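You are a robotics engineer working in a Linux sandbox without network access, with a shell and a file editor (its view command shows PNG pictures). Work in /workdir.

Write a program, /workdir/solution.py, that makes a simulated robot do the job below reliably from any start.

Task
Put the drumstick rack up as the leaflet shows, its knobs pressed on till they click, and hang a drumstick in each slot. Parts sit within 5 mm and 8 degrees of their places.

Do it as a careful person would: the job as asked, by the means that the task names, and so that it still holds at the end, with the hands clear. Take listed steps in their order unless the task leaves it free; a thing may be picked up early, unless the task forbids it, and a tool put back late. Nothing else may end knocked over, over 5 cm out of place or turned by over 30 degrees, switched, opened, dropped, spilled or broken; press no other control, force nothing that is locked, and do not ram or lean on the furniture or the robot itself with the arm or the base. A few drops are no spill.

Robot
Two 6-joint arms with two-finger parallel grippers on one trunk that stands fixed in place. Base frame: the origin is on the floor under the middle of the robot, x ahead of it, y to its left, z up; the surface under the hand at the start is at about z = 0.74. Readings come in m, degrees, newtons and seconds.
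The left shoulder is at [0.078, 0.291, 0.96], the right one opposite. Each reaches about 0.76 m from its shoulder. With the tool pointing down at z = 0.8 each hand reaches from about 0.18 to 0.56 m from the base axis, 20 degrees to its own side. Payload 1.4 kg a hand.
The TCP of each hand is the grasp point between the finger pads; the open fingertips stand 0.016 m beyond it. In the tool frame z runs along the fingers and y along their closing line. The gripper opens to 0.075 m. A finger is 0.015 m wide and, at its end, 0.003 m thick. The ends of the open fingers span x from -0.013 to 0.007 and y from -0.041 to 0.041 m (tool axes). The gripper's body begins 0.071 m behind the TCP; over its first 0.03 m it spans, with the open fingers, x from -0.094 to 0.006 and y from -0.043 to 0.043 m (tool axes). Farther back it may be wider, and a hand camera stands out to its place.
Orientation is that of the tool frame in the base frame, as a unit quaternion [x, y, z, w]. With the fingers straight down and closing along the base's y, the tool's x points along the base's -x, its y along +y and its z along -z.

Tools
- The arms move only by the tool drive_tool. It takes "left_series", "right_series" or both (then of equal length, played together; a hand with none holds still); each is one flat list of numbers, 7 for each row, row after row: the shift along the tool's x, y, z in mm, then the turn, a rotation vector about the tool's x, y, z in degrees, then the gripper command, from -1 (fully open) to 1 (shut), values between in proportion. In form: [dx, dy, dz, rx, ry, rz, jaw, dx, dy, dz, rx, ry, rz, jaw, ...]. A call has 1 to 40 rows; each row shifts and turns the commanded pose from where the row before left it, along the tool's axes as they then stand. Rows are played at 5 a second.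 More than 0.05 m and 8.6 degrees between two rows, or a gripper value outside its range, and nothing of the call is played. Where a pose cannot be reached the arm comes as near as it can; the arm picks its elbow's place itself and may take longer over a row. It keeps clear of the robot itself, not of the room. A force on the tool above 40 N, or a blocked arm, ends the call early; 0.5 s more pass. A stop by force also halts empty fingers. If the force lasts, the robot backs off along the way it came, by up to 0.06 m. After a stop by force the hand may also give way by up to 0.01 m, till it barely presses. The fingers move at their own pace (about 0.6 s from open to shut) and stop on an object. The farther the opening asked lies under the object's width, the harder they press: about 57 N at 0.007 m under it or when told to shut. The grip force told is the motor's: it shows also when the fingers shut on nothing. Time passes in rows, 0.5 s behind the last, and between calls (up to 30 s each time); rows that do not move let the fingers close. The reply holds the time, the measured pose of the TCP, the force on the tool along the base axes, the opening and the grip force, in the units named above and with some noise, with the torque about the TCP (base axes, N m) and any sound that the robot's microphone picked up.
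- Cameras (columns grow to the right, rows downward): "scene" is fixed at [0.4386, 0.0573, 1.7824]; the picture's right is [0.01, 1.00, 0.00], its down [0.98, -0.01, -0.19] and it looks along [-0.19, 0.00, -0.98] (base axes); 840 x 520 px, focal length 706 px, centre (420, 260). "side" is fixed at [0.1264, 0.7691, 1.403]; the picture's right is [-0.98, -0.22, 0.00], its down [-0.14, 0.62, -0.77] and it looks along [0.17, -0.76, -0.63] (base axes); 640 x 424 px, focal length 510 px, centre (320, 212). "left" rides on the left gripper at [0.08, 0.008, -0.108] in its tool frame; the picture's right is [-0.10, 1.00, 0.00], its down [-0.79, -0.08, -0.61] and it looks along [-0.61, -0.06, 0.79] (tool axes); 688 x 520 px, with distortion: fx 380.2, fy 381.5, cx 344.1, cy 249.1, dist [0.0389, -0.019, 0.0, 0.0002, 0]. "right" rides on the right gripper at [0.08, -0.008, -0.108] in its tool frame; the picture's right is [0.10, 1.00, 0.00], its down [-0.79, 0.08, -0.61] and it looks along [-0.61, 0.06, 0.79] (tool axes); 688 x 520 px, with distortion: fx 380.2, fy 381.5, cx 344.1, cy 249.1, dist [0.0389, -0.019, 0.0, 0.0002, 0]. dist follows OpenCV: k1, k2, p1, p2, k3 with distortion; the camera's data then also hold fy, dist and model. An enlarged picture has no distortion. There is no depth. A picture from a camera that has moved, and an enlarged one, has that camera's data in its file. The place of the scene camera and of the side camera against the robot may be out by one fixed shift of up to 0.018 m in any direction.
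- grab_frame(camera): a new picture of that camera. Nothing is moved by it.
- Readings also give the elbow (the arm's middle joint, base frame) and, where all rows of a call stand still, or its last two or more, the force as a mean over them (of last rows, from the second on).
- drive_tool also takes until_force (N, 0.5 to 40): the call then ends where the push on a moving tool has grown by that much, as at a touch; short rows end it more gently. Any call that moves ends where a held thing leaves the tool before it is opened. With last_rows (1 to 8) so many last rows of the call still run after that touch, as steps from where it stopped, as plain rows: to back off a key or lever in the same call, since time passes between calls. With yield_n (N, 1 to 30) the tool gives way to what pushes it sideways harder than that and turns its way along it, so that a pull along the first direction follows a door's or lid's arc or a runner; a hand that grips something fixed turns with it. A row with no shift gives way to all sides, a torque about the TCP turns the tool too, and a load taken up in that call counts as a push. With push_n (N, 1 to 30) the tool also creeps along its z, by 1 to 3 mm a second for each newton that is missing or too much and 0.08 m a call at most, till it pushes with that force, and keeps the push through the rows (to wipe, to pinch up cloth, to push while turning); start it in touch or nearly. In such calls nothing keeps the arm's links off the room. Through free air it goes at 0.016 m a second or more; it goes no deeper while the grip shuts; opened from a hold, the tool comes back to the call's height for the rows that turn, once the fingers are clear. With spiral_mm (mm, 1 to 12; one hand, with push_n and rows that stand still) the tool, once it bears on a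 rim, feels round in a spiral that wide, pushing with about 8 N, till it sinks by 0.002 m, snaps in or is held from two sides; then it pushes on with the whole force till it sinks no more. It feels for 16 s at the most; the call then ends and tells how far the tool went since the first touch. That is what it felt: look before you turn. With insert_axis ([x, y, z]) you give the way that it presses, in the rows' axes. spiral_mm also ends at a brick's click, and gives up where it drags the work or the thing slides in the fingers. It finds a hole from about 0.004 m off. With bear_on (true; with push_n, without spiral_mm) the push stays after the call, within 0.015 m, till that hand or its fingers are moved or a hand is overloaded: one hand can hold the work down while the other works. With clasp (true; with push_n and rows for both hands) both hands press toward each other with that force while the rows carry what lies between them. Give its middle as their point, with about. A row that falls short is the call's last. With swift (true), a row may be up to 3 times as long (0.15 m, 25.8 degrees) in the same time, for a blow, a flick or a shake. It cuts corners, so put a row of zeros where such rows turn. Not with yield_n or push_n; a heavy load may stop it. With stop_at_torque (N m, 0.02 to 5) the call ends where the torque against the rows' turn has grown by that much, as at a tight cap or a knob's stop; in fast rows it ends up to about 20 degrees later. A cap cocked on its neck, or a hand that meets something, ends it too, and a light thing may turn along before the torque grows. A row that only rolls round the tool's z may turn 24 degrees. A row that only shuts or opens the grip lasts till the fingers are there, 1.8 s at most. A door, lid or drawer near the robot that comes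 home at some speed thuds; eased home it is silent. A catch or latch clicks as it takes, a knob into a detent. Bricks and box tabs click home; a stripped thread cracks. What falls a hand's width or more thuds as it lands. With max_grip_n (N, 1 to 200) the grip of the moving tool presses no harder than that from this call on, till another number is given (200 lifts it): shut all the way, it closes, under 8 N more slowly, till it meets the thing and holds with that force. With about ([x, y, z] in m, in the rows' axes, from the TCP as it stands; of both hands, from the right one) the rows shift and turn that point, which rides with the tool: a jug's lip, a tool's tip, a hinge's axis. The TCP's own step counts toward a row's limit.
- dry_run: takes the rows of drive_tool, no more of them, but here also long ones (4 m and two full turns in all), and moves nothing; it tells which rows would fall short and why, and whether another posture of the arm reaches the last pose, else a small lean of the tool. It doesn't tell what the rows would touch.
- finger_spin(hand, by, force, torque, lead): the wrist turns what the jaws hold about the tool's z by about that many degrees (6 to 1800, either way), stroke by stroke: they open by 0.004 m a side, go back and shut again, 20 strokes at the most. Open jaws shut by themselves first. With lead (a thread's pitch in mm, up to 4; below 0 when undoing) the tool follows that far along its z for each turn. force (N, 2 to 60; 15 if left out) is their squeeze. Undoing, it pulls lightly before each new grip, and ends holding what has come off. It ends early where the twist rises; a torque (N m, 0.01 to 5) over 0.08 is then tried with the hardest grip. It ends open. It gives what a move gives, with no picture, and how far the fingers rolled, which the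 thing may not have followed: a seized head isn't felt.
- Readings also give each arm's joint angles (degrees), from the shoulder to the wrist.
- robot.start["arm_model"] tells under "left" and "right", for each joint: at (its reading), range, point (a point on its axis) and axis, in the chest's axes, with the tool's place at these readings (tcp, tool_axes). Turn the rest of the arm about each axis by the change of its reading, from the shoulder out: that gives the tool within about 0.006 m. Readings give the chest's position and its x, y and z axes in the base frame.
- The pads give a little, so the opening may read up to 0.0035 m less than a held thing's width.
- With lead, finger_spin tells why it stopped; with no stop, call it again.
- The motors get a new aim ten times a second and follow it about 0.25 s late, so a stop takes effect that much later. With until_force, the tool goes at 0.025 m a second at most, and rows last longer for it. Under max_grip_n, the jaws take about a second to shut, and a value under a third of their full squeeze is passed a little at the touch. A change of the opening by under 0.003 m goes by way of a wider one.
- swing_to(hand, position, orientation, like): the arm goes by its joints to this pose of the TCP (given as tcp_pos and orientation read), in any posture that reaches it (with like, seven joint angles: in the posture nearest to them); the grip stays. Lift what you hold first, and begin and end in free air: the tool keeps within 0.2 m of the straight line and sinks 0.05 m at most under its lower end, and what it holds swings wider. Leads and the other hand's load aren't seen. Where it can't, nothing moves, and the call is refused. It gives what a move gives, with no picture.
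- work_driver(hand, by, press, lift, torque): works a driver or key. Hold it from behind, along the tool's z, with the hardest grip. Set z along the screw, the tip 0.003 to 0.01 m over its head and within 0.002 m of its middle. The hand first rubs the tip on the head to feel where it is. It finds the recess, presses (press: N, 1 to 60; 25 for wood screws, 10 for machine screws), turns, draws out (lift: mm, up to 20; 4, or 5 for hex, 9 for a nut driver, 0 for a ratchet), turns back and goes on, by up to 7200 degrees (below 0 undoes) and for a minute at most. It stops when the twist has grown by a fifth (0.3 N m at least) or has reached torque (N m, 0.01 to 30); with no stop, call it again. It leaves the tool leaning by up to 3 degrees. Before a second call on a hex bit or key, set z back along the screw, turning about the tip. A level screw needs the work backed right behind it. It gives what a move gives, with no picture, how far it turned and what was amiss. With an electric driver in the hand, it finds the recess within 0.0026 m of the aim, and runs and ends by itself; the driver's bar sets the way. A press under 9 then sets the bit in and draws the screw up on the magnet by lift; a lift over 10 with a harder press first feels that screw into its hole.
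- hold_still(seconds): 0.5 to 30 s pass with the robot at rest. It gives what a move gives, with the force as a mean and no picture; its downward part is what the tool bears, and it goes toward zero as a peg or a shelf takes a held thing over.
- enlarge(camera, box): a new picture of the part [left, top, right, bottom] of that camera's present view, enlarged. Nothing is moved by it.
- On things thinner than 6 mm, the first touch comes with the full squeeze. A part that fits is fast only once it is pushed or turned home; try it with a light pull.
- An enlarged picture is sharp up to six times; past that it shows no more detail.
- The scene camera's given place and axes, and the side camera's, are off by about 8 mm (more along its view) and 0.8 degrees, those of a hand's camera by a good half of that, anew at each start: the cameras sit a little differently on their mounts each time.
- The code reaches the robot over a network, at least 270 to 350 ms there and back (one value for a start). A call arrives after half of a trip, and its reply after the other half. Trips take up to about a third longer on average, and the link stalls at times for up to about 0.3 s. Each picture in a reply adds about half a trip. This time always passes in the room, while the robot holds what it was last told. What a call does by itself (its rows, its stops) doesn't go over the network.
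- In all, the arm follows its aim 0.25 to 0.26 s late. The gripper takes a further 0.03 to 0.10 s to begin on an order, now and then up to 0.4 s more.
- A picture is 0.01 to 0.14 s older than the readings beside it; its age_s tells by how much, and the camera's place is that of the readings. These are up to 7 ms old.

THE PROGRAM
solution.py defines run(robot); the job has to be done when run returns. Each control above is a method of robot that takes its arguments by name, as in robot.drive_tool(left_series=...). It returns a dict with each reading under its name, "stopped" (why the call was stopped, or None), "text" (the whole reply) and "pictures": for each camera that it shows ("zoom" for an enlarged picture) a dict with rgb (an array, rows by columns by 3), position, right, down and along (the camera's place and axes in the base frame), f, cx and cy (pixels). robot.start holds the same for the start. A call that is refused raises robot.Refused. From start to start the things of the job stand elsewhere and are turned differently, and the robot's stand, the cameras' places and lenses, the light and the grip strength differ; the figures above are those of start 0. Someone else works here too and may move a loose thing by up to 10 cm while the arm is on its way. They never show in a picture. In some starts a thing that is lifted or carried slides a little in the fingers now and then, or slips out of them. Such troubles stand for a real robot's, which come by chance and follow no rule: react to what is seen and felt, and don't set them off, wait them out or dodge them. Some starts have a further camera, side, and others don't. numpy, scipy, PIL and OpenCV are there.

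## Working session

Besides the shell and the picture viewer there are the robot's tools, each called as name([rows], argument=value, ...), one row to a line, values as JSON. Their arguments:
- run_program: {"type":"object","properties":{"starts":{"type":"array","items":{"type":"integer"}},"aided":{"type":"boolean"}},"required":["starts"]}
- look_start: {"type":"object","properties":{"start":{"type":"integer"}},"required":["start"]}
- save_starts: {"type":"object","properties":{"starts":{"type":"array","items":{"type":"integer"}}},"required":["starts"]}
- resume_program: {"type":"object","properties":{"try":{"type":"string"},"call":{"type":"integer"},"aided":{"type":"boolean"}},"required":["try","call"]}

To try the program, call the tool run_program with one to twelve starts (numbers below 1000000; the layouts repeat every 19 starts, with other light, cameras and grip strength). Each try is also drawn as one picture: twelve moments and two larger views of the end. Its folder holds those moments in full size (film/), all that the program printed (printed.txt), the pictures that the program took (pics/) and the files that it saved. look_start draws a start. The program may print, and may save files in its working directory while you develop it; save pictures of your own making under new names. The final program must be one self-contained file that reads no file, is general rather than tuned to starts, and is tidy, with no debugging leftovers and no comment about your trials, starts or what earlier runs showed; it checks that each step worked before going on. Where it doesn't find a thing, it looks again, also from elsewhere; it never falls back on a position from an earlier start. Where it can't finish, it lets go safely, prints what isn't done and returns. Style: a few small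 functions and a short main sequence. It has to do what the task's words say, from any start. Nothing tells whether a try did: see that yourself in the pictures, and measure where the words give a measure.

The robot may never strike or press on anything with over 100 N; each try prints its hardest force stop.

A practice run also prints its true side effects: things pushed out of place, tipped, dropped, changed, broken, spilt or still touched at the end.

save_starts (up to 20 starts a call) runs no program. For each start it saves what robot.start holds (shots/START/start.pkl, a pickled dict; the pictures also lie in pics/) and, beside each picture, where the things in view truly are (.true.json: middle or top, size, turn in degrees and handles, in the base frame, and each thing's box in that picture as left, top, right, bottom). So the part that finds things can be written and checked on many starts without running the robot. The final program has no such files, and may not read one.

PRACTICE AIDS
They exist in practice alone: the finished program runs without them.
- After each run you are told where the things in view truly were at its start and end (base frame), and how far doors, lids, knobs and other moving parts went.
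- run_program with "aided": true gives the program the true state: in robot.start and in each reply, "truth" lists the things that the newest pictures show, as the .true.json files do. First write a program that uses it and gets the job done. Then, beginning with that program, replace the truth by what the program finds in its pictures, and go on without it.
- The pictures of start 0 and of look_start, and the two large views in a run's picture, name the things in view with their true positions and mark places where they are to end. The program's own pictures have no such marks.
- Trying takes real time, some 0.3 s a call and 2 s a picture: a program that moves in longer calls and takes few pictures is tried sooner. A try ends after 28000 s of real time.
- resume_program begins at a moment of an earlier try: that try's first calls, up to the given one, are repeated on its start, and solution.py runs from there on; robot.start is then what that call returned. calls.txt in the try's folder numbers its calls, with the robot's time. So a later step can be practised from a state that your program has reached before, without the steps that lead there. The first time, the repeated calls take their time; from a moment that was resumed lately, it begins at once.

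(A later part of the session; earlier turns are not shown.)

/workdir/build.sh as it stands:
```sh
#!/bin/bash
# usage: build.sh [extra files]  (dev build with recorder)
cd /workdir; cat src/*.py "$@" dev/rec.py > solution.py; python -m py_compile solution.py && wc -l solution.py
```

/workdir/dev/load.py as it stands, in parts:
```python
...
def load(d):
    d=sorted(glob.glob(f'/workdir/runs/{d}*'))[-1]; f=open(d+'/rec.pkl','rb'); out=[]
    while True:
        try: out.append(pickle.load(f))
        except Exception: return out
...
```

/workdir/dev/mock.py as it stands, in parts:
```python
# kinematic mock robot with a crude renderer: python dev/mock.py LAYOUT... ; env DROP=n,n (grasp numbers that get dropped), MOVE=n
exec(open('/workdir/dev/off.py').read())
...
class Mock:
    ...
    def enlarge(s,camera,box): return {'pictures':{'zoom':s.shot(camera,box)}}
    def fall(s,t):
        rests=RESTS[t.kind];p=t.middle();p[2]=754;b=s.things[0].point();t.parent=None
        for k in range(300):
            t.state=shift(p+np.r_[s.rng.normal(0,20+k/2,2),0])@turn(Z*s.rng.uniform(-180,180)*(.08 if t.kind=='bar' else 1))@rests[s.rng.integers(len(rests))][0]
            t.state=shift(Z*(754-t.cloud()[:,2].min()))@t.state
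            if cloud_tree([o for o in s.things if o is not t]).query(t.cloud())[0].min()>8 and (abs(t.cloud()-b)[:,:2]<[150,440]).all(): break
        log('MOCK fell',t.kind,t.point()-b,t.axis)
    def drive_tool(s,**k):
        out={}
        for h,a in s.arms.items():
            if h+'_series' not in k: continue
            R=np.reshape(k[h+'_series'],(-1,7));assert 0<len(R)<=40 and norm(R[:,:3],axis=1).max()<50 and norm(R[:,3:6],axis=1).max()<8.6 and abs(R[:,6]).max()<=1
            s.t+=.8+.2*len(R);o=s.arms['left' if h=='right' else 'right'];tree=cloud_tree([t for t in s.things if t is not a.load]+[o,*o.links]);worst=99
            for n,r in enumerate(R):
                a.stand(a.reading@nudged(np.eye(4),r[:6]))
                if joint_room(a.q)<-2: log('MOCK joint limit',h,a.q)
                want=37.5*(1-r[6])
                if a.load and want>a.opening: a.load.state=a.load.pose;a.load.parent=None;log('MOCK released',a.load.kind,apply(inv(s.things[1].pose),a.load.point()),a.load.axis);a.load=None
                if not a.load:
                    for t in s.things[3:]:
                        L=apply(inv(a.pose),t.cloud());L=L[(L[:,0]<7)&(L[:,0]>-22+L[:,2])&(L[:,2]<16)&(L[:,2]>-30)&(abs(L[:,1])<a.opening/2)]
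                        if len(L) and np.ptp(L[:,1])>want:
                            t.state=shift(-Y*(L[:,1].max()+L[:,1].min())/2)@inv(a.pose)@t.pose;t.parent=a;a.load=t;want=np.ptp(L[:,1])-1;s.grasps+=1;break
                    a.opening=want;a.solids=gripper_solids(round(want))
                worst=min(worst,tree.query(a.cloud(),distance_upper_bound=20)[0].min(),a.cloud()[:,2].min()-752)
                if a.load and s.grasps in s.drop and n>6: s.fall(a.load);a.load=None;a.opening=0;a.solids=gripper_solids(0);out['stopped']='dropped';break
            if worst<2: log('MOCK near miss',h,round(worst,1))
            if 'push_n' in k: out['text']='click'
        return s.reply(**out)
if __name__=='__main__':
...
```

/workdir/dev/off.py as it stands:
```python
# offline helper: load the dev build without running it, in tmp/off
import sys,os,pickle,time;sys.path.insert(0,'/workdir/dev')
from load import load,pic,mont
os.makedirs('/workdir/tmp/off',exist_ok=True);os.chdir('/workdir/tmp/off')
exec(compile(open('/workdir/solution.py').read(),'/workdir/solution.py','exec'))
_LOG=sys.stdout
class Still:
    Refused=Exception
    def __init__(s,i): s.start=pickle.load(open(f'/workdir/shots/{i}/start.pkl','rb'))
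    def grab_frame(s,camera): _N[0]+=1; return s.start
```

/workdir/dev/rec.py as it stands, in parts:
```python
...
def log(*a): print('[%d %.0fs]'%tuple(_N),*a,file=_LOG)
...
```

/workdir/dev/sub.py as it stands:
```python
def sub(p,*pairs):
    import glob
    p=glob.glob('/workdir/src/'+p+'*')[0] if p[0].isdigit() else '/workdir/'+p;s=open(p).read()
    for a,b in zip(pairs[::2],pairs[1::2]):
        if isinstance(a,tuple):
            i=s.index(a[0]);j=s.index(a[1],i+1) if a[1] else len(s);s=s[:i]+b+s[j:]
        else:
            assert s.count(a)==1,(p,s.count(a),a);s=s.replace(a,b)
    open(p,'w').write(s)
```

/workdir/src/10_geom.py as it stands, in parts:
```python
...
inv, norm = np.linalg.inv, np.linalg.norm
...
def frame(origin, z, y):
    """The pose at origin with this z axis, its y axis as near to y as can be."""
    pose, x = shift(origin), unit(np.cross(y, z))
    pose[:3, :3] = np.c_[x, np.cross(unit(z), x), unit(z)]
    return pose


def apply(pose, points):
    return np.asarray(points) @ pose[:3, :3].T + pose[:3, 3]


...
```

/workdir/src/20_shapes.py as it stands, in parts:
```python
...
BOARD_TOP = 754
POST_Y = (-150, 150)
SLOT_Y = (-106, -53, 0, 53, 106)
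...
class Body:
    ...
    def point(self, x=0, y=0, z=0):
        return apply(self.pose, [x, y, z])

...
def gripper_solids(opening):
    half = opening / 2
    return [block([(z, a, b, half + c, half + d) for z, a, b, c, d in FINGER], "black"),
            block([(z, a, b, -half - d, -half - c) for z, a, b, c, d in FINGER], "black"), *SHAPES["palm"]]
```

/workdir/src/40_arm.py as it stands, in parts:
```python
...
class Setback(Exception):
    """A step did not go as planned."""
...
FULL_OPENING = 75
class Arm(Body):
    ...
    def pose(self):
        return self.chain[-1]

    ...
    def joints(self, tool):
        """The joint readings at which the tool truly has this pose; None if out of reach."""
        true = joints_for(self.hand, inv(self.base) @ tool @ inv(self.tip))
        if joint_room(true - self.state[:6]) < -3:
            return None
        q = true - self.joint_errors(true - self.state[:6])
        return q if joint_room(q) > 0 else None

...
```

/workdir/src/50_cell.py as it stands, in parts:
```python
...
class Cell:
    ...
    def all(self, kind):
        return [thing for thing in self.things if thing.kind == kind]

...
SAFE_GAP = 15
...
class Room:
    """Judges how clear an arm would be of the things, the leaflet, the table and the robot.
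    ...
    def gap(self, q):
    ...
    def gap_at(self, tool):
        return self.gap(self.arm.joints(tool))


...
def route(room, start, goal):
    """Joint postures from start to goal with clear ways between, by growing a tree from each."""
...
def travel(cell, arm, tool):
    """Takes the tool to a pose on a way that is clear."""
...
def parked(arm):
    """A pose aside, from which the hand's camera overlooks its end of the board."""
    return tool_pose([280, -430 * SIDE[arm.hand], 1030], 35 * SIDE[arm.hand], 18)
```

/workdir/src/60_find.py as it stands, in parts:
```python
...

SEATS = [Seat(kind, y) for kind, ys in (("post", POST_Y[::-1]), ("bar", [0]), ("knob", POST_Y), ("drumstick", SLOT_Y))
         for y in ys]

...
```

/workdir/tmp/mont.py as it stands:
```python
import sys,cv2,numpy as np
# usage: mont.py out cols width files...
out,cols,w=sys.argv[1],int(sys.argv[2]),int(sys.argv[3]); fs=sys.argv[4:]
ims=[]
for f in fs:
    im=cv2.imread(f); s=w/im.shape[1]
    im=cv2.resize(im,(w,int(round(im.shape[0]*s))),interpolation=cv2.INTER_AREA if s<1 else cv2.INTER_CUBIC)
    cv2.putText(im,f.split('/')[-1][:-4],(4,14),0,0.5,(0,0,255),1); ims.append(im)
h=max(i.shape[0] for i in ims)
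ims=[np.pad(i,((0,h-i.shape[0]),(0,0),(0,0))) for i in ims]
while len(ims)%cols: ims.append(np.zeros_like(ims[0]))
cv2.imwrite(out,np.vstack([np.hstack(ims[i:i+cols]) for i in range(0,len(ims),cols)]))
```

```bash
cd /workdir; cat > tmp/e.py <<'E'
import sys;sys.path.insert(0,'dev')
from sub import sub
sub('20','POST_Y = (-150, 150)','POST_Y = (150, -150)')
sub('60','''(("post", POST_Y[::-1]), ("bar", [0]), ("knob", POST_Y), ("drumstick", SLOT_Y))
         for y in ys]''','''(("post", POST_Y), ("bar", [0]), ("knob", POST_Y), ("drumstick", SLOT_Y))
         for y in ys]''')
sub('dev/mock.py',"a.load.axis);a.load=None\n","a.load.axis);s.rest(a.load);a.load=None\n","    def fall(s,t):","""    def rest(s,t):
        H={'post':4,'bar':144,'knob':153,'drumstick':159}
        for k,y in SEATS:
            p=s.things[1].point(0,y,H[k])
            if k==t.kind and norm(t.point()-p)<14: t.state=frame(p,Z,t.pose[:3,1])
    def fall(s,t):""","            if 'push_n' in k: out['text']='click'\n","            if a.load and a.load.kind=='knob' and 140<apply(inv(s.things[1].pose),a.load.point())[2]<154: out['heard']='snap'\n")
E
python tmp/e.py; ./build.sh; (time python dev/mock.py 1) 2>&1 | tail -n 8 & (DROP=4,7 python dev/mock.py 2) 2>&1 | tail -n 8; wait; for i in 1 2; do grep 'MOCK\|SETB\|grasp [0-9]\|Error\|YES' tmp/off/log$i.txt | cut -c1-170 | head -50; done
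```

```text
1632 solution.py
EXC TypeError: can't multiply sequence by non-int of type 'numpy.bool'
1 calls 20 sim s 53 [('bar', -145, 0, 8), ('post', -80, -230, 16), ('post', -80, -295, 16), ('knob', -125, -373, 0), ('knob', -190, -277, 0), ('drum', -144, 275, 17), ('drum', -92, 345, 17), ('drum', -46, 275, 17), ('drum', -11, 345, 17), ('drum', 46, 275, 17)]

real	0m49.425s
user	0m46.377s
sys	0m0.242s
EXC TypeError: can't multiply sequence by non-int of type 'numpy.bool'
2 calls 22 sim s 57 [('bar', -145, 0, 8), ('post', -80, -230, 16), ('post', -80, -295, 16), ('knob', -181, -343, 0), ('knob', -196, -243, 0), ('drum', -144, 275, 17), ('drum', -92, 345, 17), ('drum', -46, 275, 17), ('drum', -11, 345, 17), ('drum', 46, 275, 17)]
[18 47s] grasp 13.176470588235293 ('right', 'post', array([ 289.41, -226.04,  770.35])) (array([ 0.,  0., 99.]), 12, 16, 0, 0, 8.5, 0)
    log("strayed?", thing.kind, round(near, 2), round(far, 2), twist_between(before, mover.state), "YES" * (far > max(near + 0.08, 0.45)))
TypeError: can't multiply sequence by non-int of type 'numpy.bool'
[20 53s] grasp 13.176470588235293 ('right', 'post', array([ 339.17, -174.64,  768.94])) (array([ 0.,  0., 99.]), 12, 16, 0, 0, 8.5, 0)
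    log("strayed?", thing.kind, round(near, 2), round(far, 2), twist_between(before, mover.state), "YES" * (far > max(near + 0.08, 0.45)))
TypeError: can't multiply sequence by non-int of type 'numpy.bool'
```

```bash
cd /workdir; sed -i 's/"YES" \* (far/"YES" * bool(far/' src/60*; ./build.sh; (time python dev/mock.py 1) 2>&1 | tail -n 8 & (DROP=4,7 python dev/mock.py 2) 2>&1 | tail -n 8; wait; for i in 1 2; do grep 'MOCK\|SETB\|grasp [0-9]\|Error\|YES' tmp/off/log$i.txt | cut -c1-170 | head -50; done
```

```text
1632 solution.py
Not done: the drumstick +0 mm along the rack
Not done: the drumstick +53 mm along the rack
Not done: the drumstick +106 mm along the rack
1 calls 115 sim s 308 [('bar', -145, 0, 8), ('post', 0, -150, 4), ('post', 0, 150, 4), ('knob', -125, -373, 0), ('knob', -190, -277, 0), ('drum', -144, 275, 17), ('drum', -92, 345, 17), ('drum', -46, 275, 17), ('drum', -11, 345, 17), ('drum', 46, 275, 17)]

real	2m34.878s
user	2m22.888s
sys	0m0.232s
Not done: the knob +150 mm along the rack
Not done: the knob -150 mm along the rack
Not done: the drumstick -106 mm along the rack
Not done: the drumstick -53 mm along the rack
Not done: the drumstick +0 mm along the rack
Not done: the drumstick +53 mm along the rack
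Not done: the drumstick +106 mm along the rack
2 calls 241 sim s 585 [('bar', 0, 0, 144), ('post', 0, -151, 19), ('post', 0, 150, 4), ('knob', -181, -343, 0), ('knob', -156, 126, 19), ('drum', -144, 275, 17), ('drum', -92, 345, 17), ('drum', -46, 275, 17), ('drum', -11, 345, 17), ('drum', 46, 275, 17)]
[18 47s] grasp 13.176470588235293 ('right', 'post', array([ 289.41, -226.04,  770.35])) (array([ 0.,  0., 99.]), 12, 16, 0, 0, 8.5, 0)
[24 59s] MOCK near miss right 0.1
[44 103s] MOCK released post [ -0.09 150.07  13.08] [0. 0. 1.]
[48 112s] grasp 11.150342351370007 ('right', 'post', array([ 289.33, -160.86,  769.89])) (array([ 0.,  0., 70.]), 12, 16, 0, -14, 8.5, 0)
[54 126s] MOCK near miss right 0.4
[69 160s] strayed? post 0.76 0.9 [-1.79 -0.   -0.5   1.31 -6.53  0.96] YES
[70 160s] MOCK released post [  -0.03 -150.08   12.79] [ 0. -0.  1.]
[74 169s] grasp 12.276525001389878 ('left', 'bar', array([224.73,  68.79, 762.  ])) ((-11, 26.5, 4.5), 35, 13, 0, 6, 8, 0)
[78 176s] SETBACK the bar is not where it should be
[86 205s] grasp 8.547026616089072 ('left', 'bar', array([224.6 ,  69.03, 762.01])) ((-11, 26.5, 4.5), 35, 13, 0, 6, 8, 0)
[90 216s] SETBACK the bar is not where it should be
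[97 243s] grasp 5.96793308879164 ('left', 'bar', array([224.57,  69.05, 762.03])) ((-11, 26.5, 4.5), 35, 13, 0, 6, 8, 0)
[101 253s] SETBACK the bar is not where it should be
[108 280s] grasp 4.170920596131552 ('left', 'bar', array([224.62,  69.06, 762.05])) ((-11, 26.5, 4.5), 35, 13, 0, 6, 8, 0)
[112 291s] SETBACK the bar is not where it should be
[20 53s] grasp 13.176470588235293 ('right', 'post', array([ 339.17, -174.64,  768.94])) (array([ 0.,  0., 99.]), 12, 16, 0, 0, 8.5, 0)
[26 63s] MOCK near miss right 0.6
[46 108s] MOCK released post [ -0.06 150.03  13.1 ] [-0.  0.  1.]
[50 118s] grasp 10.410110742939764 ('right', 'post', array([ 339.21, -109.57,  769.2 ])) (array([ 0.,  0., 90.]), 12, 16, 0, -8, 8.5, 0)
[50 118s] SETBACK no clear way for the arm
[59 147s] grasp 6.875939845678594 ('right', 'post', array([ 339.3 , -109.55,  769.01])) (array([ 0.,  0., 90.]), 12, 16, 0, -8, 8.5, 0)
[65 158s] MOCK near miss right 0.9
[85 201s] MOCK released post [   0.19 -150.51   18.72] [-0.    0.02  1.  ]
[89 210s] grasp 10.787153241158375 ('left', 'bar', array([274.55, 120.2 , 761.68])) ((0, 26.5, 4.5), 48, 13, 90, -14, 9, 0)
[95 223s] MOCK near miss left 0.3
[112 260s] MOCK released bar [ -0.17  -0.15 145.72] [ 0. -0.  1.]
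[116 269s] grasp 8.735752324599016 ('left', 'knob', array([ 223.57, -122.35,  753.98])) (array([ 0.,  0., 11.]), 22, 14, 15, -8, 9, 0)
[123 285s] MOCK near miss left 0.1
[124 286s] MOCK fell knob [-127.75 -264.73   20.  ] [ 0.  0. -1.]
[124 289s] SETBACK the knob slipped out of the fingers
[133 314s] grasp 8.463097472583176 ('left', 'knob', array([ 241.88, -126.05,  753.83])) (array([ 0.,  0., 11.]), 22, 14, 15, -8, 9, 0)
[140 336s] MOCK near miss left 0.7
[156 371s] SETBACK the knob is not where it should be
[165 408s] strayed? knob 0.45 0.58 [-5.6  -0.31  3.42 -0.37  3.48 -0.2 ] YES
[183 441s] MOCK near miss left 1.2
[184 442s] MOCK near miss left 0.8
[185 444s] MOCK near miss left 0.4
[188 445s] MOCK near miss left 1.5
[189 453s] SETBACK the knob is not where it should be
[198 490s] MOCK released knob [-156.06  124.88   20.16] [ 0.02 -0.01 -1.  ]
[200 494s] grasp 11.697777777777777 ('left', 'knob', array([264.17, 245.37, 756.82])) (array([ 0.,  0., 11.]), 22, 14, 15, 12, 9, 0)
[206 503s] MOCK near miss left 0.5
[229 546s] MOCK near miss left 1.6
[230 547s] MOCK near miss left 1.5
[234 556s] SETBACK the knob did not go into its place
[238 568s] MOCK released knob [-155.7   125.56   19.26] [ 0.02 -0.04 -1.  ]
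```

```bash
cd /workdir; sed -n '/^\[74 /,/^\[80 /p' tmp/off/log1.txt | cut -c1-200; sed -n '/^\[77 /,/^\[89 /p' tmp/off/log2.txt | cut -c1-200;  grep -A8 "'bar', array" runs/011_start12/log.txt | cut -c1-200; cd runs;  python ../tmp/mont.py ../tmp/a.png 3 660 011_start12/v089.jpg 011_start12/v091.jpg 011_start12/v09[5-9].jpg 011_start12/v10[0-4].jpg
```

```text
[74 169s] SAVED call 74
[74 169s] grasp 12.276525001389878 ('left', 'bar', array([224.73,  68.79, 762.  ])) ((-11, 26.5, 4.5), 35, 13, 0, 6, 8, 0)
[76 173s] strayed? bar 0.4 0.41 [-0.58  0.68  0.24 -0.4  -0.28 -0.27] 
[76 173s]   study ['left'] boar:0.23 pan:0.95 tray:0.87 bar:0.41 post:0.68 post:0.71 drum:0.62 drum:0.25 L[0.3, -0.1, 0.0] R[0.1, -0.0, 0.0] 0.6s
[78 176s] strayed? bar 0.0 -0.0 [ 0.6  -0.63  3.07  0.17 -1.71  0.87] 
[78 176s]   study ['left'] boar:0.19 pan:0.94 tray:0.85 post:0.70 post:0.64 drum:0.50 L[0.1, -0.1, -0.0] R[-0.0, 0.0, -0.0] 0.8s
[78 176s] SETBACK the bar is not where it should be
[83 195s]   study ['scene'] boar:0.94 pan:0.92 tray:0.92 bar:0.94 post:0.67 post:0.69 knob:0.57 knob:0.50 drum:0.84 drum:0.86 drum:0.81 drum:0.82 L[-0.1, 0.2, -0.0] R[0.1, 0.1, 0.0] 0.6s
[85 203s]   study ['right'] boar:0.80 pan:0.92 tray:0.81 bar:0.96 post:0.79 post:0.80 knob:0.62 drum:0.68 drum:0.67 L[-0.0, -0.0, -0.0] R[0.1, 0.1, -0.0] 0.7s
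[85 203s] board [(0.97, 319, 90, 754, 'K'), (0.9, 319, 90, 754, ''), (0.72, 319, -176, 754, ''), (0.66, 319, -108, 754, '')]
[85 203s] pan [(1.0, 369, 69, 754, 'K'), (0.94, 369, 69, 754, ''), (0.55, 399, 435, 754, ''), (0.17, 374, -159, 754, ''), (-0.0, 251, 66, 754, '')]
[85 203s] tray [(1.04, 320, 379, 754, 'K'), (0.93, 319, 378, 754, ''), (0.44, 291, 127, 754, ''), (0.41, 450, 12, 754, ''), (0.4, 450, 127, 754, '')]
[85 203s] bar [(1.02, 225, 69, 762, 'K'), (0.96, 225, 69, 762, ''), (0.77, 225, 122, 762, ''), (0.73, 225, 16, 762, ''), (0.59, 225, -37, 762, '')]
[85 203s] post [(0.93, 369, 219, 758, 'K'), (0.92, 369, -81, 758, 'K'), (0.78, 370, 219, 758, 'S'), (0.76, 370, -81, 758, 'S'), (0.09, 473, 268, 758, ''), (0.07, 473, 107, 758, ''), (0.05, 393, 248, 7
[85 203s] knob [(1.04, 244, -303, 754, 'K'), (1.04, 180, -207, 754, 'K'), (0.74, 245, -303, 754, ''), (0.58, 243, -302, 773, ''), (0.42, 235, -306, 765, ''), (0.4, 180, -207, 754, ''), (0.35, 180, -20
[85 203s] drumstick [(1.04, 359, 413, 772, 'K'), (1.04, 277, 413, 771, 'K'), (1.04, 323, 344, 771, 'K'), (0.98, 416, 344, 771, 'K'), (0.88, 359, 413, 771, ''), (0.85, 277, 413, 772, ''), (0.81, 324, 3
[86 205s] SAVED call 86
[86 205s] grasp 8.547026616089072 ('left', 'bar', array([224.6 ,  69.03, 762.01])) ((-11, 26.5, 4.5), 35, 13, 0, 6, 8, 0)
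[88 213s] strayed? bar 0.44 0.43 [-0.33 -0.05 -0.01 -0.21 -2.44 -0.16] 
[88 213s]   study ['left'] boar:0.34 pan:0.95 tray:0.86 bar:0.44 post:0.68 post:0.71 drum:0.62 drum:0.25 L[-0.0, 0.0, 0.0] R[0.0, -0.0, 0.0] 0.3s
[90 216s] strayed? bar 0.0 -0.0 [ 0.6  -0.63  3.07  0.17 -1.71  0.87] 
[90 216s]   study ['left'] boar:0.20 pan:0.94 tray:0.85 post:0.70 post:0.64 drum:0.50 L[0.1, -0.0, 0.0] R[0.0, 0.0, -0.0] 0.3s
[90 216s] SETBACK the bar is not where it should be
[94 233s]   study ['scene'] boar:0.94 pan:0.92 tray:0.92 bar:0.94 post:0.67 post:0.69 knob:0.57 knob:0.50 drum:0.85 drum:0.86 drum:0.82 drum:0.81 drum:0.76 L[-0.0, -0.0, -0.0] R[0.0, 0.0, 0.0] 1.3s
[96 241s]   study ['right'] boar:0.80 pan:0.92 tray:0.83 bar:0.96 post:0.79 post:0.80 knob:0.62 drum:0.68 drum:0.67 L[-0.0, 0.0, 0.0] R[-0.0, 0.1, 0.0] 0.2s
[96 241s] board [(0.97, 319, 90, 754, 'K'), (0.9, 319, 90, 754, ''), (0.72, 319, -176, 754, ''), (0.67, 319, -84, 754, ''), (0.63, 319, -114, 754, '')]
[96 241s] pan [(1.01, 369, 69, 754, 'K'), (0.94, 369, 69, 754, ''), (0.55, 398, 435, 754, ''), (0.17, 373, -165, 754, ''), (-0.0, 251, 66, 754, '')]
[96 241s] tray [(1.04, 319, 379, 754, 'K'), (0.93, 319, 378, 754, ''), (0.44, 291, 127, 754, ''), (0.41, 450, 12, 754, ''), (0.4, 450, 127, 754, '')]
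[96 241s] bar [(1.02, 225, 69, 762, 'K'), (0.96, 225, 69, 762, ''), (0.77, 225, 122, 762, ''), (0.73, 225, 16, 762, ''), (0.59, 225, -37, 762, '')]
[96 241s] post [(0.94, 369, -81, 758, 'K'), (0.93, 369, 219, 758, 'K'), (0.76, 370, 220, 758, 'S'), (0.75, 370, -81, 758, 'S'), (0.1, 473, 268, 758, ''), (0.08, 472, -126, 757, ''), (0.07, 473, 107, 7
[96 241s] knob [(1.04, 245, -303, 754, 'K'), (1.04, 180, -207, 754, 'K'), (0.74, 245, -303, 754, ''), (0.58, 243, -302, 773, ''), (0.42, 235, -306, 765, ''), (0.4, 180, -207, 754, ''), (0.35, 180, -20
[96 241s] drumstick [(1.04, 359, 413, 772, 'K'), (1.04, 277, 413, 771, 'K'), (1.04, 323, 344, 771, 'K'), (1.04, 226, 344, 771, 'K'), (0.98, 416, 344, 771, 'K'), (0.88, 359, 413, 772, ''), (0.85, 277, 
[97 243s] SAVED call 97
[97 243s] grasp 5.96793308879164 ('left', 'bar', array([224.57,  69.05, 762.03])) ((-11, 26.5, 4.5), 35, 13, 0, 6, 8, 0)
[99 250s] strayed? bar 0.42 0.44 [-0.18 -0.32  0.32 -0.05 -0.33 -0.02] 
[99 250s]   study ['left'] boar:0.33 pan:0.95 tray:0.86 bar:0.43 post:0.71 post:0.68 drum:0.62 drum:0.25 L[-0.1, 0.0, 0.0] R[0.0, 0.0, 0.0] 0.4s
[101 253s] strayed? bar 0.0 -0.0 [ 0.6  -0.63  3.07  0.17 -1.71  0.87] 
[101 253s]   study ['left'] boar:0.19 pan:0.94 tray:0.85 post:0.64 post:0.70 drum:0.50 L[0.1, -0.0, -0.0] R[0.0, -0.0, -0.0] 1.6s
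[101 253s] SETBACK the bar is not where it should be
[105 270s]   study ['scene'] boar:0.95 pan:0.92 tray:0.92 bar:0.94 post:0.69 post:0.67 knob:0.57 knob:0.50 drum:0.85 drum:0.86 drum:0.82 drum:0.76 drum:0.81 L[-0.0, -0.0, -0.0] R[0.0, -0.0, 0.0] 0.7s
[107 278s]   study ['right'] boar:0.80 pan:0.92 tray:0.83 bar:0.96 post:0.80 post:0.79 knob:0.62 drum:0.68 drum:0.67 L[0.0, 0.0, 0.0] R[-0.0, 0.1, 0.0] 0.6s
[107 278s] board [(0.97, 319, 90, 754, 'K'), (0.9, 319, 90, 754, ''), (0.72, 319, -176, 754, ''), (0.63, 319, -114, 754, '')]
[107 278s] pan [(1.0, 369, 69, 754, 'K'), (0.94, 369, 69, 754, ''), (0.54, 398, 435, 754, ''), (0.17, 373, -165, 754, ''), (-0.0, 251, 66, 754, '')]
[107 278s] tray [(1.04, 319, 379, 754, 'K'), (0.93, 319, 378, 754, ''), (0.44, 291, 127, 754, ''), (0.41, 450, 12, 754, ''), (0.4, 450, 127, 754, '')]
[107 278s] bar [(1.02, 225, 69, 762, 'K'), (0.95, 225, 69, 762, ''), (0.77, 225, 122, 762, ''), (0.73, 225, 16, 762, ''), (0.6, 225, -37, 762, '')]
[107 278s] post [(0.93, 369, 219, 758, 'K'), (0.92, 369, -81, 758, 'K'), (0.76, 369, 219, 758, 'S'), (0.75, 370, -81, 758, 'S'), (0.1, 473, 268, 758, ''), (0.08, 472, -126, 757, ''), (0.08, 473, 39, 7
[107 278s] knob [(1.04, 245, -303, 754, 'K'), (1.04, 180, -207, 754, 'K'), (0.74, 245, -303, 754, ''), (0.58, 243, -302, 773, ''), (0.42, 235, -307, 765, ''), (0.4, 180, -207, 754, ''), (0.35, 180, -2
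[107 278s] drumstick [(1.04, 359, 413, 772, 'K'), (1.04, 277, 413, 771, 'K'), (1.04, 323, 344, 771, 'K'), (1.04, 226, 344, 771, 'K'), (0.98, 416, 344, 771, 'K'), (0.88, 359, 413, 771, ''), (0.85, 277,
[108 280s] SAVED call 108
[108 280s] grasp 4.170920596131552 ('left', 'bar', array([224.62,  69.06, 762.05])) ((-11, 26.5, 4.5), 35, 13, 0, 6, 8, 0)
[110 288s] strayed? bar 0.43 0.44 [ 0.01 -0.33  0.11  0.01 -0.39  0.04] 
[110 288s]   study ['left'] boar:0.23 pan:0.95 tray:0.86 bar:0.44 post:0.68 post:0.71 drum:0.62 drum:0.25 L[-0.1, 0.1, -0.0] R[0.0, 0.0, 0.0] 0.4s
[112 291s] strayed? bar 0.0 -0.0 [ 0.6  -0.63  3.07  0.17 -1.71  0.87] 
[112 291s]   study ['left'] boar:0.19 pan:0.94 tray:0.85 post:0.70 post:0.65 drum:0.50 L[0.1, -0.0, -0.0] R[0.0, -0.0, -0.0] 1.2s
[112 291s] SETBACK the bar is not where it should be
[115 308s] real 154 s {'drive_tool': [66, 3.5], 'grab_frame': [46, 5.0], 'enlarge': [3, 0.3]} cpu 143
[77 194s] guide [ 0. -0. 39.] [ 0.01  0.02  0.06  0.01 -0.01  0.02] F [0 0 0]
[79 194s] strayed? post 0.88 0.89 [-4.38 -0.06 -0.47  0.47  1.54  0.01] 
[79 194s]   study ['right', 'left'] boar:0.83 pan:0.94 tray:0.33 bar:0.79 post:0.82 knob:0.70 knob:0.39 drum:0.47 drum:0.36 drum:0.45 drum:0.33 L[-0.1, 0.0, 0.2] R[-0.2, 0.3, 0.6] 0.3s
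[79 194s]      err GRIP [3.8, -0.0, -0.4, 0.1, -0.7, 0.0]
[80 198s] guide [ 0.  -0.  32.5] [-0.01  0.    0.02  0.   -0.    0.01] F [0 0 0]
[81 199s] guide [ 0.  0. 24.] [-0.   -0.    0.02  0.   -0.    0.01] F [0 0 0]
[82 201s] guide [-0. -0.  9.] [ 0.02 -0.    0.04  0.   -0.01  0.  ] F [0 0 0]
[84 201s] strayed? post 0.87 0.89 [-0.72 -0.06 -0.22  0.1  -0.83  0.2 ] 
[84 201s]   study ['right', 'left'] boar:0.78 pan:0.91 tray:0.65 bar:0.87 post:0.82 knob:0.70 knob:0.39 drum:0.50 drum:0.57 drum:0.41 drum:0.41 L[-0.1, -0.1, 0.1] R[-0.1, 0.5, 0.9] 1.5s
[84 201s]      err GRIP [4.3, -0.1, -0.6, 0.1, -0.8, 0.1]
[84 201s] misfit 0.41631913362467315 0.9388888888888889
[85 201s] MOCK released post [   0.19 -150.51   18.72] [-0.    0.02  1.  ]
[88 207s] strayed? post 0.71 0.72 [-0.16 -0.05 -0.05  0.19  0.11  0.27] 
[88 207s]   study ['left', 'right'] boar:0.83 pan:0.93 bar:0.80 post:0.72 knob:0.70 knob:0.39 drum:0.25 drum:0.22 L[-0.0, -0.0, 0.1] R[-0.1, 0.0, -0.1] 0.3s
[88 207s] INSTALLED Seat(kind='post', y=-150) 0.07269265425308595 [ 0.06  0.02  0.03 -0.03 -0.02 79.97]
[89 210s] SAVED call 89
[87 240s] grasp 10.012134052413753 ('left', 'bar', array([273.47,  69.21, 762.05])) Grasp(place=(-11, 26.5, 4.5), width=35, spare=13, yaw=0, pitch=6, depth=8, hang=0)
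[89 248s]   study ['left'] bar:0.91 boar:0.47 pan:0.94 tray:0.86 post:0.67 post:0.32 drum:0.40 drum:0.14 L[-0.7, 0.6, -0.6] R[-0.1, -0.0, 0.0] 0.5s
[91 251s]   study ['left'] bar:0.92 boar:0.44 pan:0.93 tray:0.84 post:0.62 post:0.44 drum:0.22 L[0.1, -0.3, 0.2] R[-0.0, -0.0, -0.0] 0.2s
[95 258s] at grasp [ 0.83 -0.13 -0.08  0.11  0.17 -0.01] [ 2.47 -1.57 -1.73]
[96 260s] opening 34.7 [0.53 0.34 0.23]
[98 262s] load 0.85 0.85 [-0.73  0.01  0.17  0.17  0.01  0.05]
[98 262s]   study ['left'] bar:0.92 boar:0.45 pan:0.86 tray:0.85 post:0.70 post:0.63 drum:0.47 L[-0.1, 0.6, -0.1] R[-0.0, -0.0, 0.0] 0.4s
[98 262s]      err bar[-1.2, -0.3, 0.6] yaw -90.0 tilt 0 (est 1) GRIP [-0.7, 0.1, 0.2, 0.2, 0.0, 0.1]
[101 284s] arrived [ 0.64 -0.16  8.95 -0.05 -0.22  0.33] F [-4.5  3.3 -3.5]
```

View /workdir/tmp/a.png

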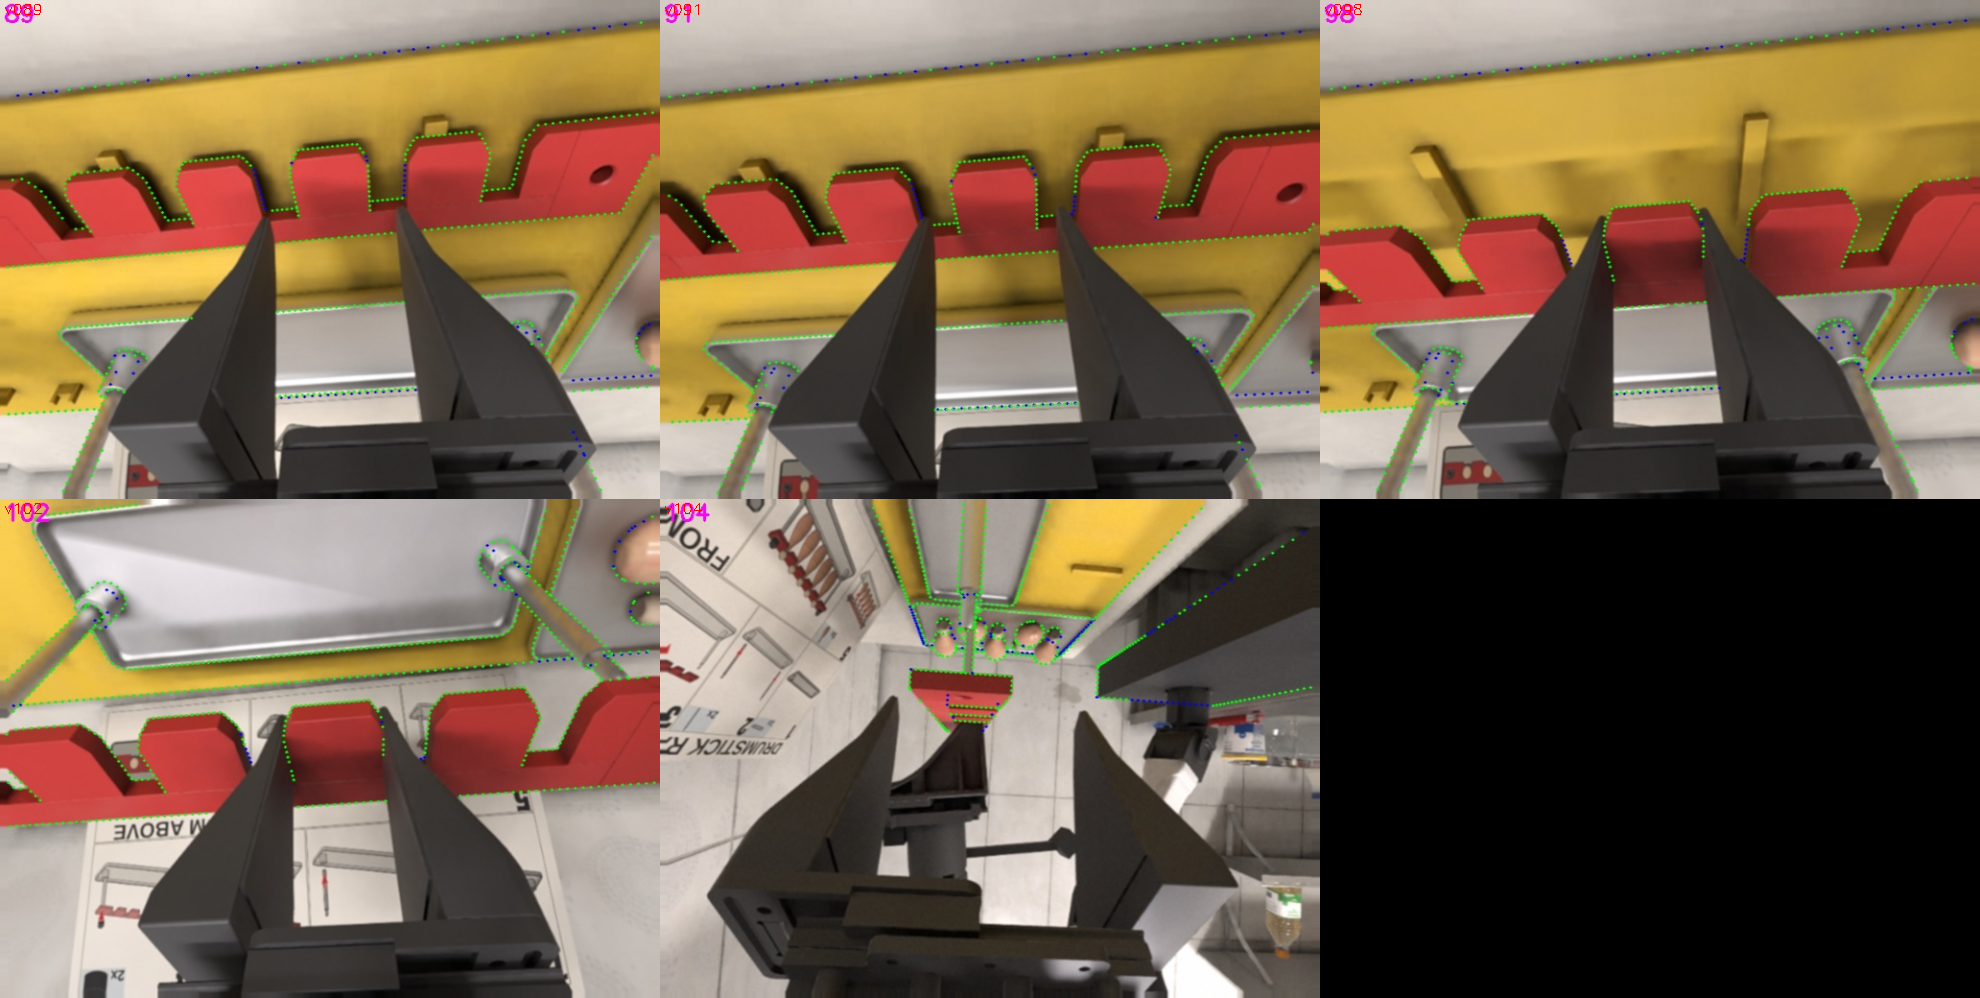

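```bash
cd /workdir; cat > tmp/e.py <<'E'
import sys;sys.path.insert(0,'dev')
from sub import sub
sub('50','''        clouds = [solid.cloud for solid in gripper_solids(round(opening))]
''','''        sight = np.outer(np.linspace(0.15, 1, 12), self.arm.told_mount[:3, 3])
        clouds = [solid.cloud for solid in gripper_solids(round(opening))] + [sight]
''','''    if any(room.gap_at(tool) < min(2 * SAFE_GAP, alone.gap_at(tool) - 3) for tool in tools):
        travel(cell, other, parked(other))
''','''    if any(room.gap_at(t) < min(2 * SAFE_GAP, alone.gap_at(t) - 3) for t in tools) or not route(room, tools[0], 150):
        travel(cell, other, parked(other))
''','''def route(room, start, goal):
    """Joint postures from start to goal with clear ways between, by growing a tree from each."""
''','''def route(room, tool, attempts=600):
    """Joint postures that lead to a pose by clear ways, found by growing a tree from each end; or None."""
    start, goal = room.arm.q, room.arm.joints(tool)
    if goal is None:
        return None
''','range(600)','range(attempts)','''    raise Setback("no clear way for the arm")
''','''    return None
''','''    if (goal := arm.joints(tool)) is None:
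        raise Setback("a pose is out of reach")
    path = route(Room(cell, arm), arm.q, goal)
''','''    if not (path := route(Room(cell, arm), tool)):
        raise Setback("no clear way for the arm")
''')
E
python tmp/e.py; ./build.sh; (time python dev/mock.py 1) 2>&1 | tail -n 8 & (python dev/mock.py 6) 2>&1 | tail -n 8; wait; for i in 1 6; do grep 'MOCK [rf]\|SETB\|grasp [0-9]\|Error\|YES' tmp/off/log$i.txt | cut -c1-170 | head -50; done
```

```text
1635 solution.py
Not done: the drumstick +0 mm along the rack
Not done: the drumstick +53 mm along the rack
Not done: the drumstick +106 mm along the rack
1 calls 230 sim s 567 [('bar', 0, 0, 144), ('post', 0, -150, 4), ('post', 0, 150, 4), ('knob', 0, 150, 153), ('knob', 0, -150, 153), ('drum', -144, 275, 17), ('drum', -88, 359, 116), ('drum', -46, 275, 17), ('drum', -11, 345, 17), ('drum', 46, 275, 17)]

real	4m12.306s
user	3m56.302s
sys	0m0.287s
Setback: the drumstick cannot be brought to its place in this grip
Not done: the post +150 mm along the rack
Not done: the drumstick -106 mm along the rack
Not done: the drumstick -53 mm along the rack
Not done: the drumstick +0 mm along the rack
Not done: the drumstick +53 mm along the rack
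Not done: the drumstick +106 mm along the rack
6 calls 268 sim s 628 [('bar', 0, 0, 144), ('post', 0, -150, 4), ('post', 0, 150, 4), ('knob', 0, -150, 153), ('knob', 0, 150, 153), ('drum', -144, 275, 17), ('drum', -92, 345, 17), ('drum', -46, 275, 17), ('drum', -11, 345, 17), ('drum', -88, 360, 117)]
[18 47s] grasp 13.176470588235293 ('right', 'post', array([ 289.41, -226.04,  770.35])) (array([ 0.,  0., 99.]), 12, 16, 0, 0, 8.5, 0)
[44 103s] MOCK released post [ -0.09 150.07  13.08] [0. 0. 1.]
[48 112s] grasp 11.150342351370007 ('right', 'post', array([ 289.33, -160.86,  769.89])) (array([ 0.,  0., 70.]), 12, 16, 0, -14, 8.5, 0)
[69 160s] strayed? post 0.76 0.9 [-1.79 -0.   -0.5   1.31 -6.53  0.96] YES
[70 160s] MOCK released post [  -0.03 -150.08   12.79] [ 0. -0.  1.]
[74 169s] grasp 11.524887538950084 ('left', 'bar', array([224.73,  68.79, 762.  ])) ((0, 26.5, 4.5), 48, 13, -90, 12, 9, 0)
[82 185s] SETBACK no clear way for the arm
[106 244s] MOCK released bar [ -0.26   0.2  145.37] [ 0. -0.  1.]
[110 254s] grasp 4.5803221290851965 ('left', 'knob', array([ 244.51, -302.98,  753.94])) (array([ 0.,  0., 11.]), 22, 14, 270, 37, 9, 0)
[140 314s] MOCK released knob [ -0.3  150.29 153.75] [-0.01 -0.01  1.  ]
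[144 323s] grasp 4.945874102020086 ('right', 'knob', array([ 179.56, -206.95,  753.93])) (array([ 0.,  0., 11.]), 22, 14, 345, -30, 9, 0)
[172 375s] MOCK released knob [  -0.11 -150.07  153.7 ] [-0. -0.  1.]
[176 384s] grasp 6.206843558271902 ('left', 'drumstick', array([277.19, 414.01, 771.48])) (array([0., 0., 1.]), 24, 9, 0, 0, 8, 25)
[185 406s] strayed? drumstick 0.38 0.47 [ 1.25  0.16 -2.52  1.71 -7.1   0.04] YES
[191 426s] SETBACK the drumstick is not where it should be
[205 476s] SETBACK the drumstick is not where it should be
[219 525s] SETBACK the drumstick is not where it should be
[225 550s] SETBACK the drumstick cannot be brought to its place in this grip
[227 554s] MOCK released drumstick [-88.2  359.12 115.64] [ 0.79 -0.56  0.24]
[14 39s] grasp 13.176470588235293 ('right', 'post', array([ 288.74, -223.54,  771.17])) (array([ 0.,  0., 99.]), 12, 16, 0, 0, 8.5, 0)
[40 99s] MOCK released post [ -0.05 149.86  13.14] [-0. -0.  1.]
[44 108s] grasp 12.254117647058823 ('right', 'post', array([ 289.25, -159.43,  770.52])) (array([ 0.,  0., 70.]), 12, 16, 0, -14, 8.5, 0)
[67 169s] strayed? post 0.81 0.93 [ 1.17 -0.16 -2.1  -0.71 -4.19  0.13] YES
[72 177s] strayed? post 0.8 0.92 [ 2.54 -0.1  -0.94 -0.71 -3.49  0.1 ] YES
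[73 177s] MOCK released post [  -0.43 -150.45   15.65] [0.   0.01 1.  ]
[77 186s] grasp 11.104180948235486 ('left', 'bar', array([224.57,  69.98, 762.1 ])) ((0, 26.5, 4.5), 48, 13, -90, 12, 9, 0)
[85 201s] SETBACK no clear way for the arm
[107 252s] MOCK released bar [ -0.12   0.17 145.43] [ 0. -0.  1.]
[111 261s] grasp 4.341802032711476 ('right', 'knob', array([ 370.4 , -305.13,  754.11])) (array([ 0.,  0., 11.]), 22, 14, 270, 46, 9, 0)
[141 323s] MOCK released knob [ -0.28 149.61 153.39] [0.   0.01 1.  ]
[145 332s] grasp 9.65242272482755 ('right', 'knob', array([ 429.24, -290.24,  754.13])) (array([ 0.,  0., 11.]), 22, 14, 60, 0, 9, 0)
[175 400s] SETBACK the knob is not where it should be
[202 466s] SETBACK the knob is not where it should be
[228 525s] MOCK released knob [  -0.45 -150.28  153.77] [-0. -0.  1.]
[231 531s] SETBACK the knob is not where it should be
[235 550s] grasp 6.717051588437909 ('left', 'drumstick', array([415.43, 344.53, 771.24])) (array([0., 0., 1.]), 24, 9, 0, 0, 8, 15)
[250 587s] SETBACK the drumstick is not where it should be
[254 606s] SETBACK the drumstick cannot be brought to its place in this grip
[257 610s] SETBACK the drumstick cannot be brought to its place in this grip
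[260 613s] SETBACK the drumstick cannot be brought to its place in this grip
[263 617s] SETBACK the drumstick cannot be brought to its place in this grip
[265 621s] MOCK released drumstick [-88.31 359.93 117.14] [ 0.79 -0.56  0.24]
```

```bash
cd /workdir; cat > tmp/e.py <<'E'
import sys;sys.path.insert(0,'dev')
from sub import sub
sub('60','''"YES" * bool(far > max(near + 0.08, 0.45)))
    if far <= max(near + 0.08, 0.45):''','''"YES" * bool(far > max(1.25 * near, 0.45)))
    if far <= max(1.25 * near, 0.45):''')
sub('80',('    for _, q, tool, sight in sorted(options','    raise Setback("no place to look'),'''    usable = (tool for _, q, tool, sight in sorted(options, key=lambda option: option[0])
              if (screens.query(np.linspace(target, target + sight, 50))[0] > np.linspace(4, 25, 50)).all()
              and room.gap(q) > 18)
    for tool in itertools.islice(usable, 0, 60, 3):
        if route(room, tool, 150):
            arm.jaw = FULL_OPENING
            log("watch", arm.hand, "from", apply(tool, arm.camera.state[:3, 3]) - target)
            return travel(cell, arm, tool)
''')
E
python tmp/e.py; ./build.sh
```

```text
1637 solution.py
```

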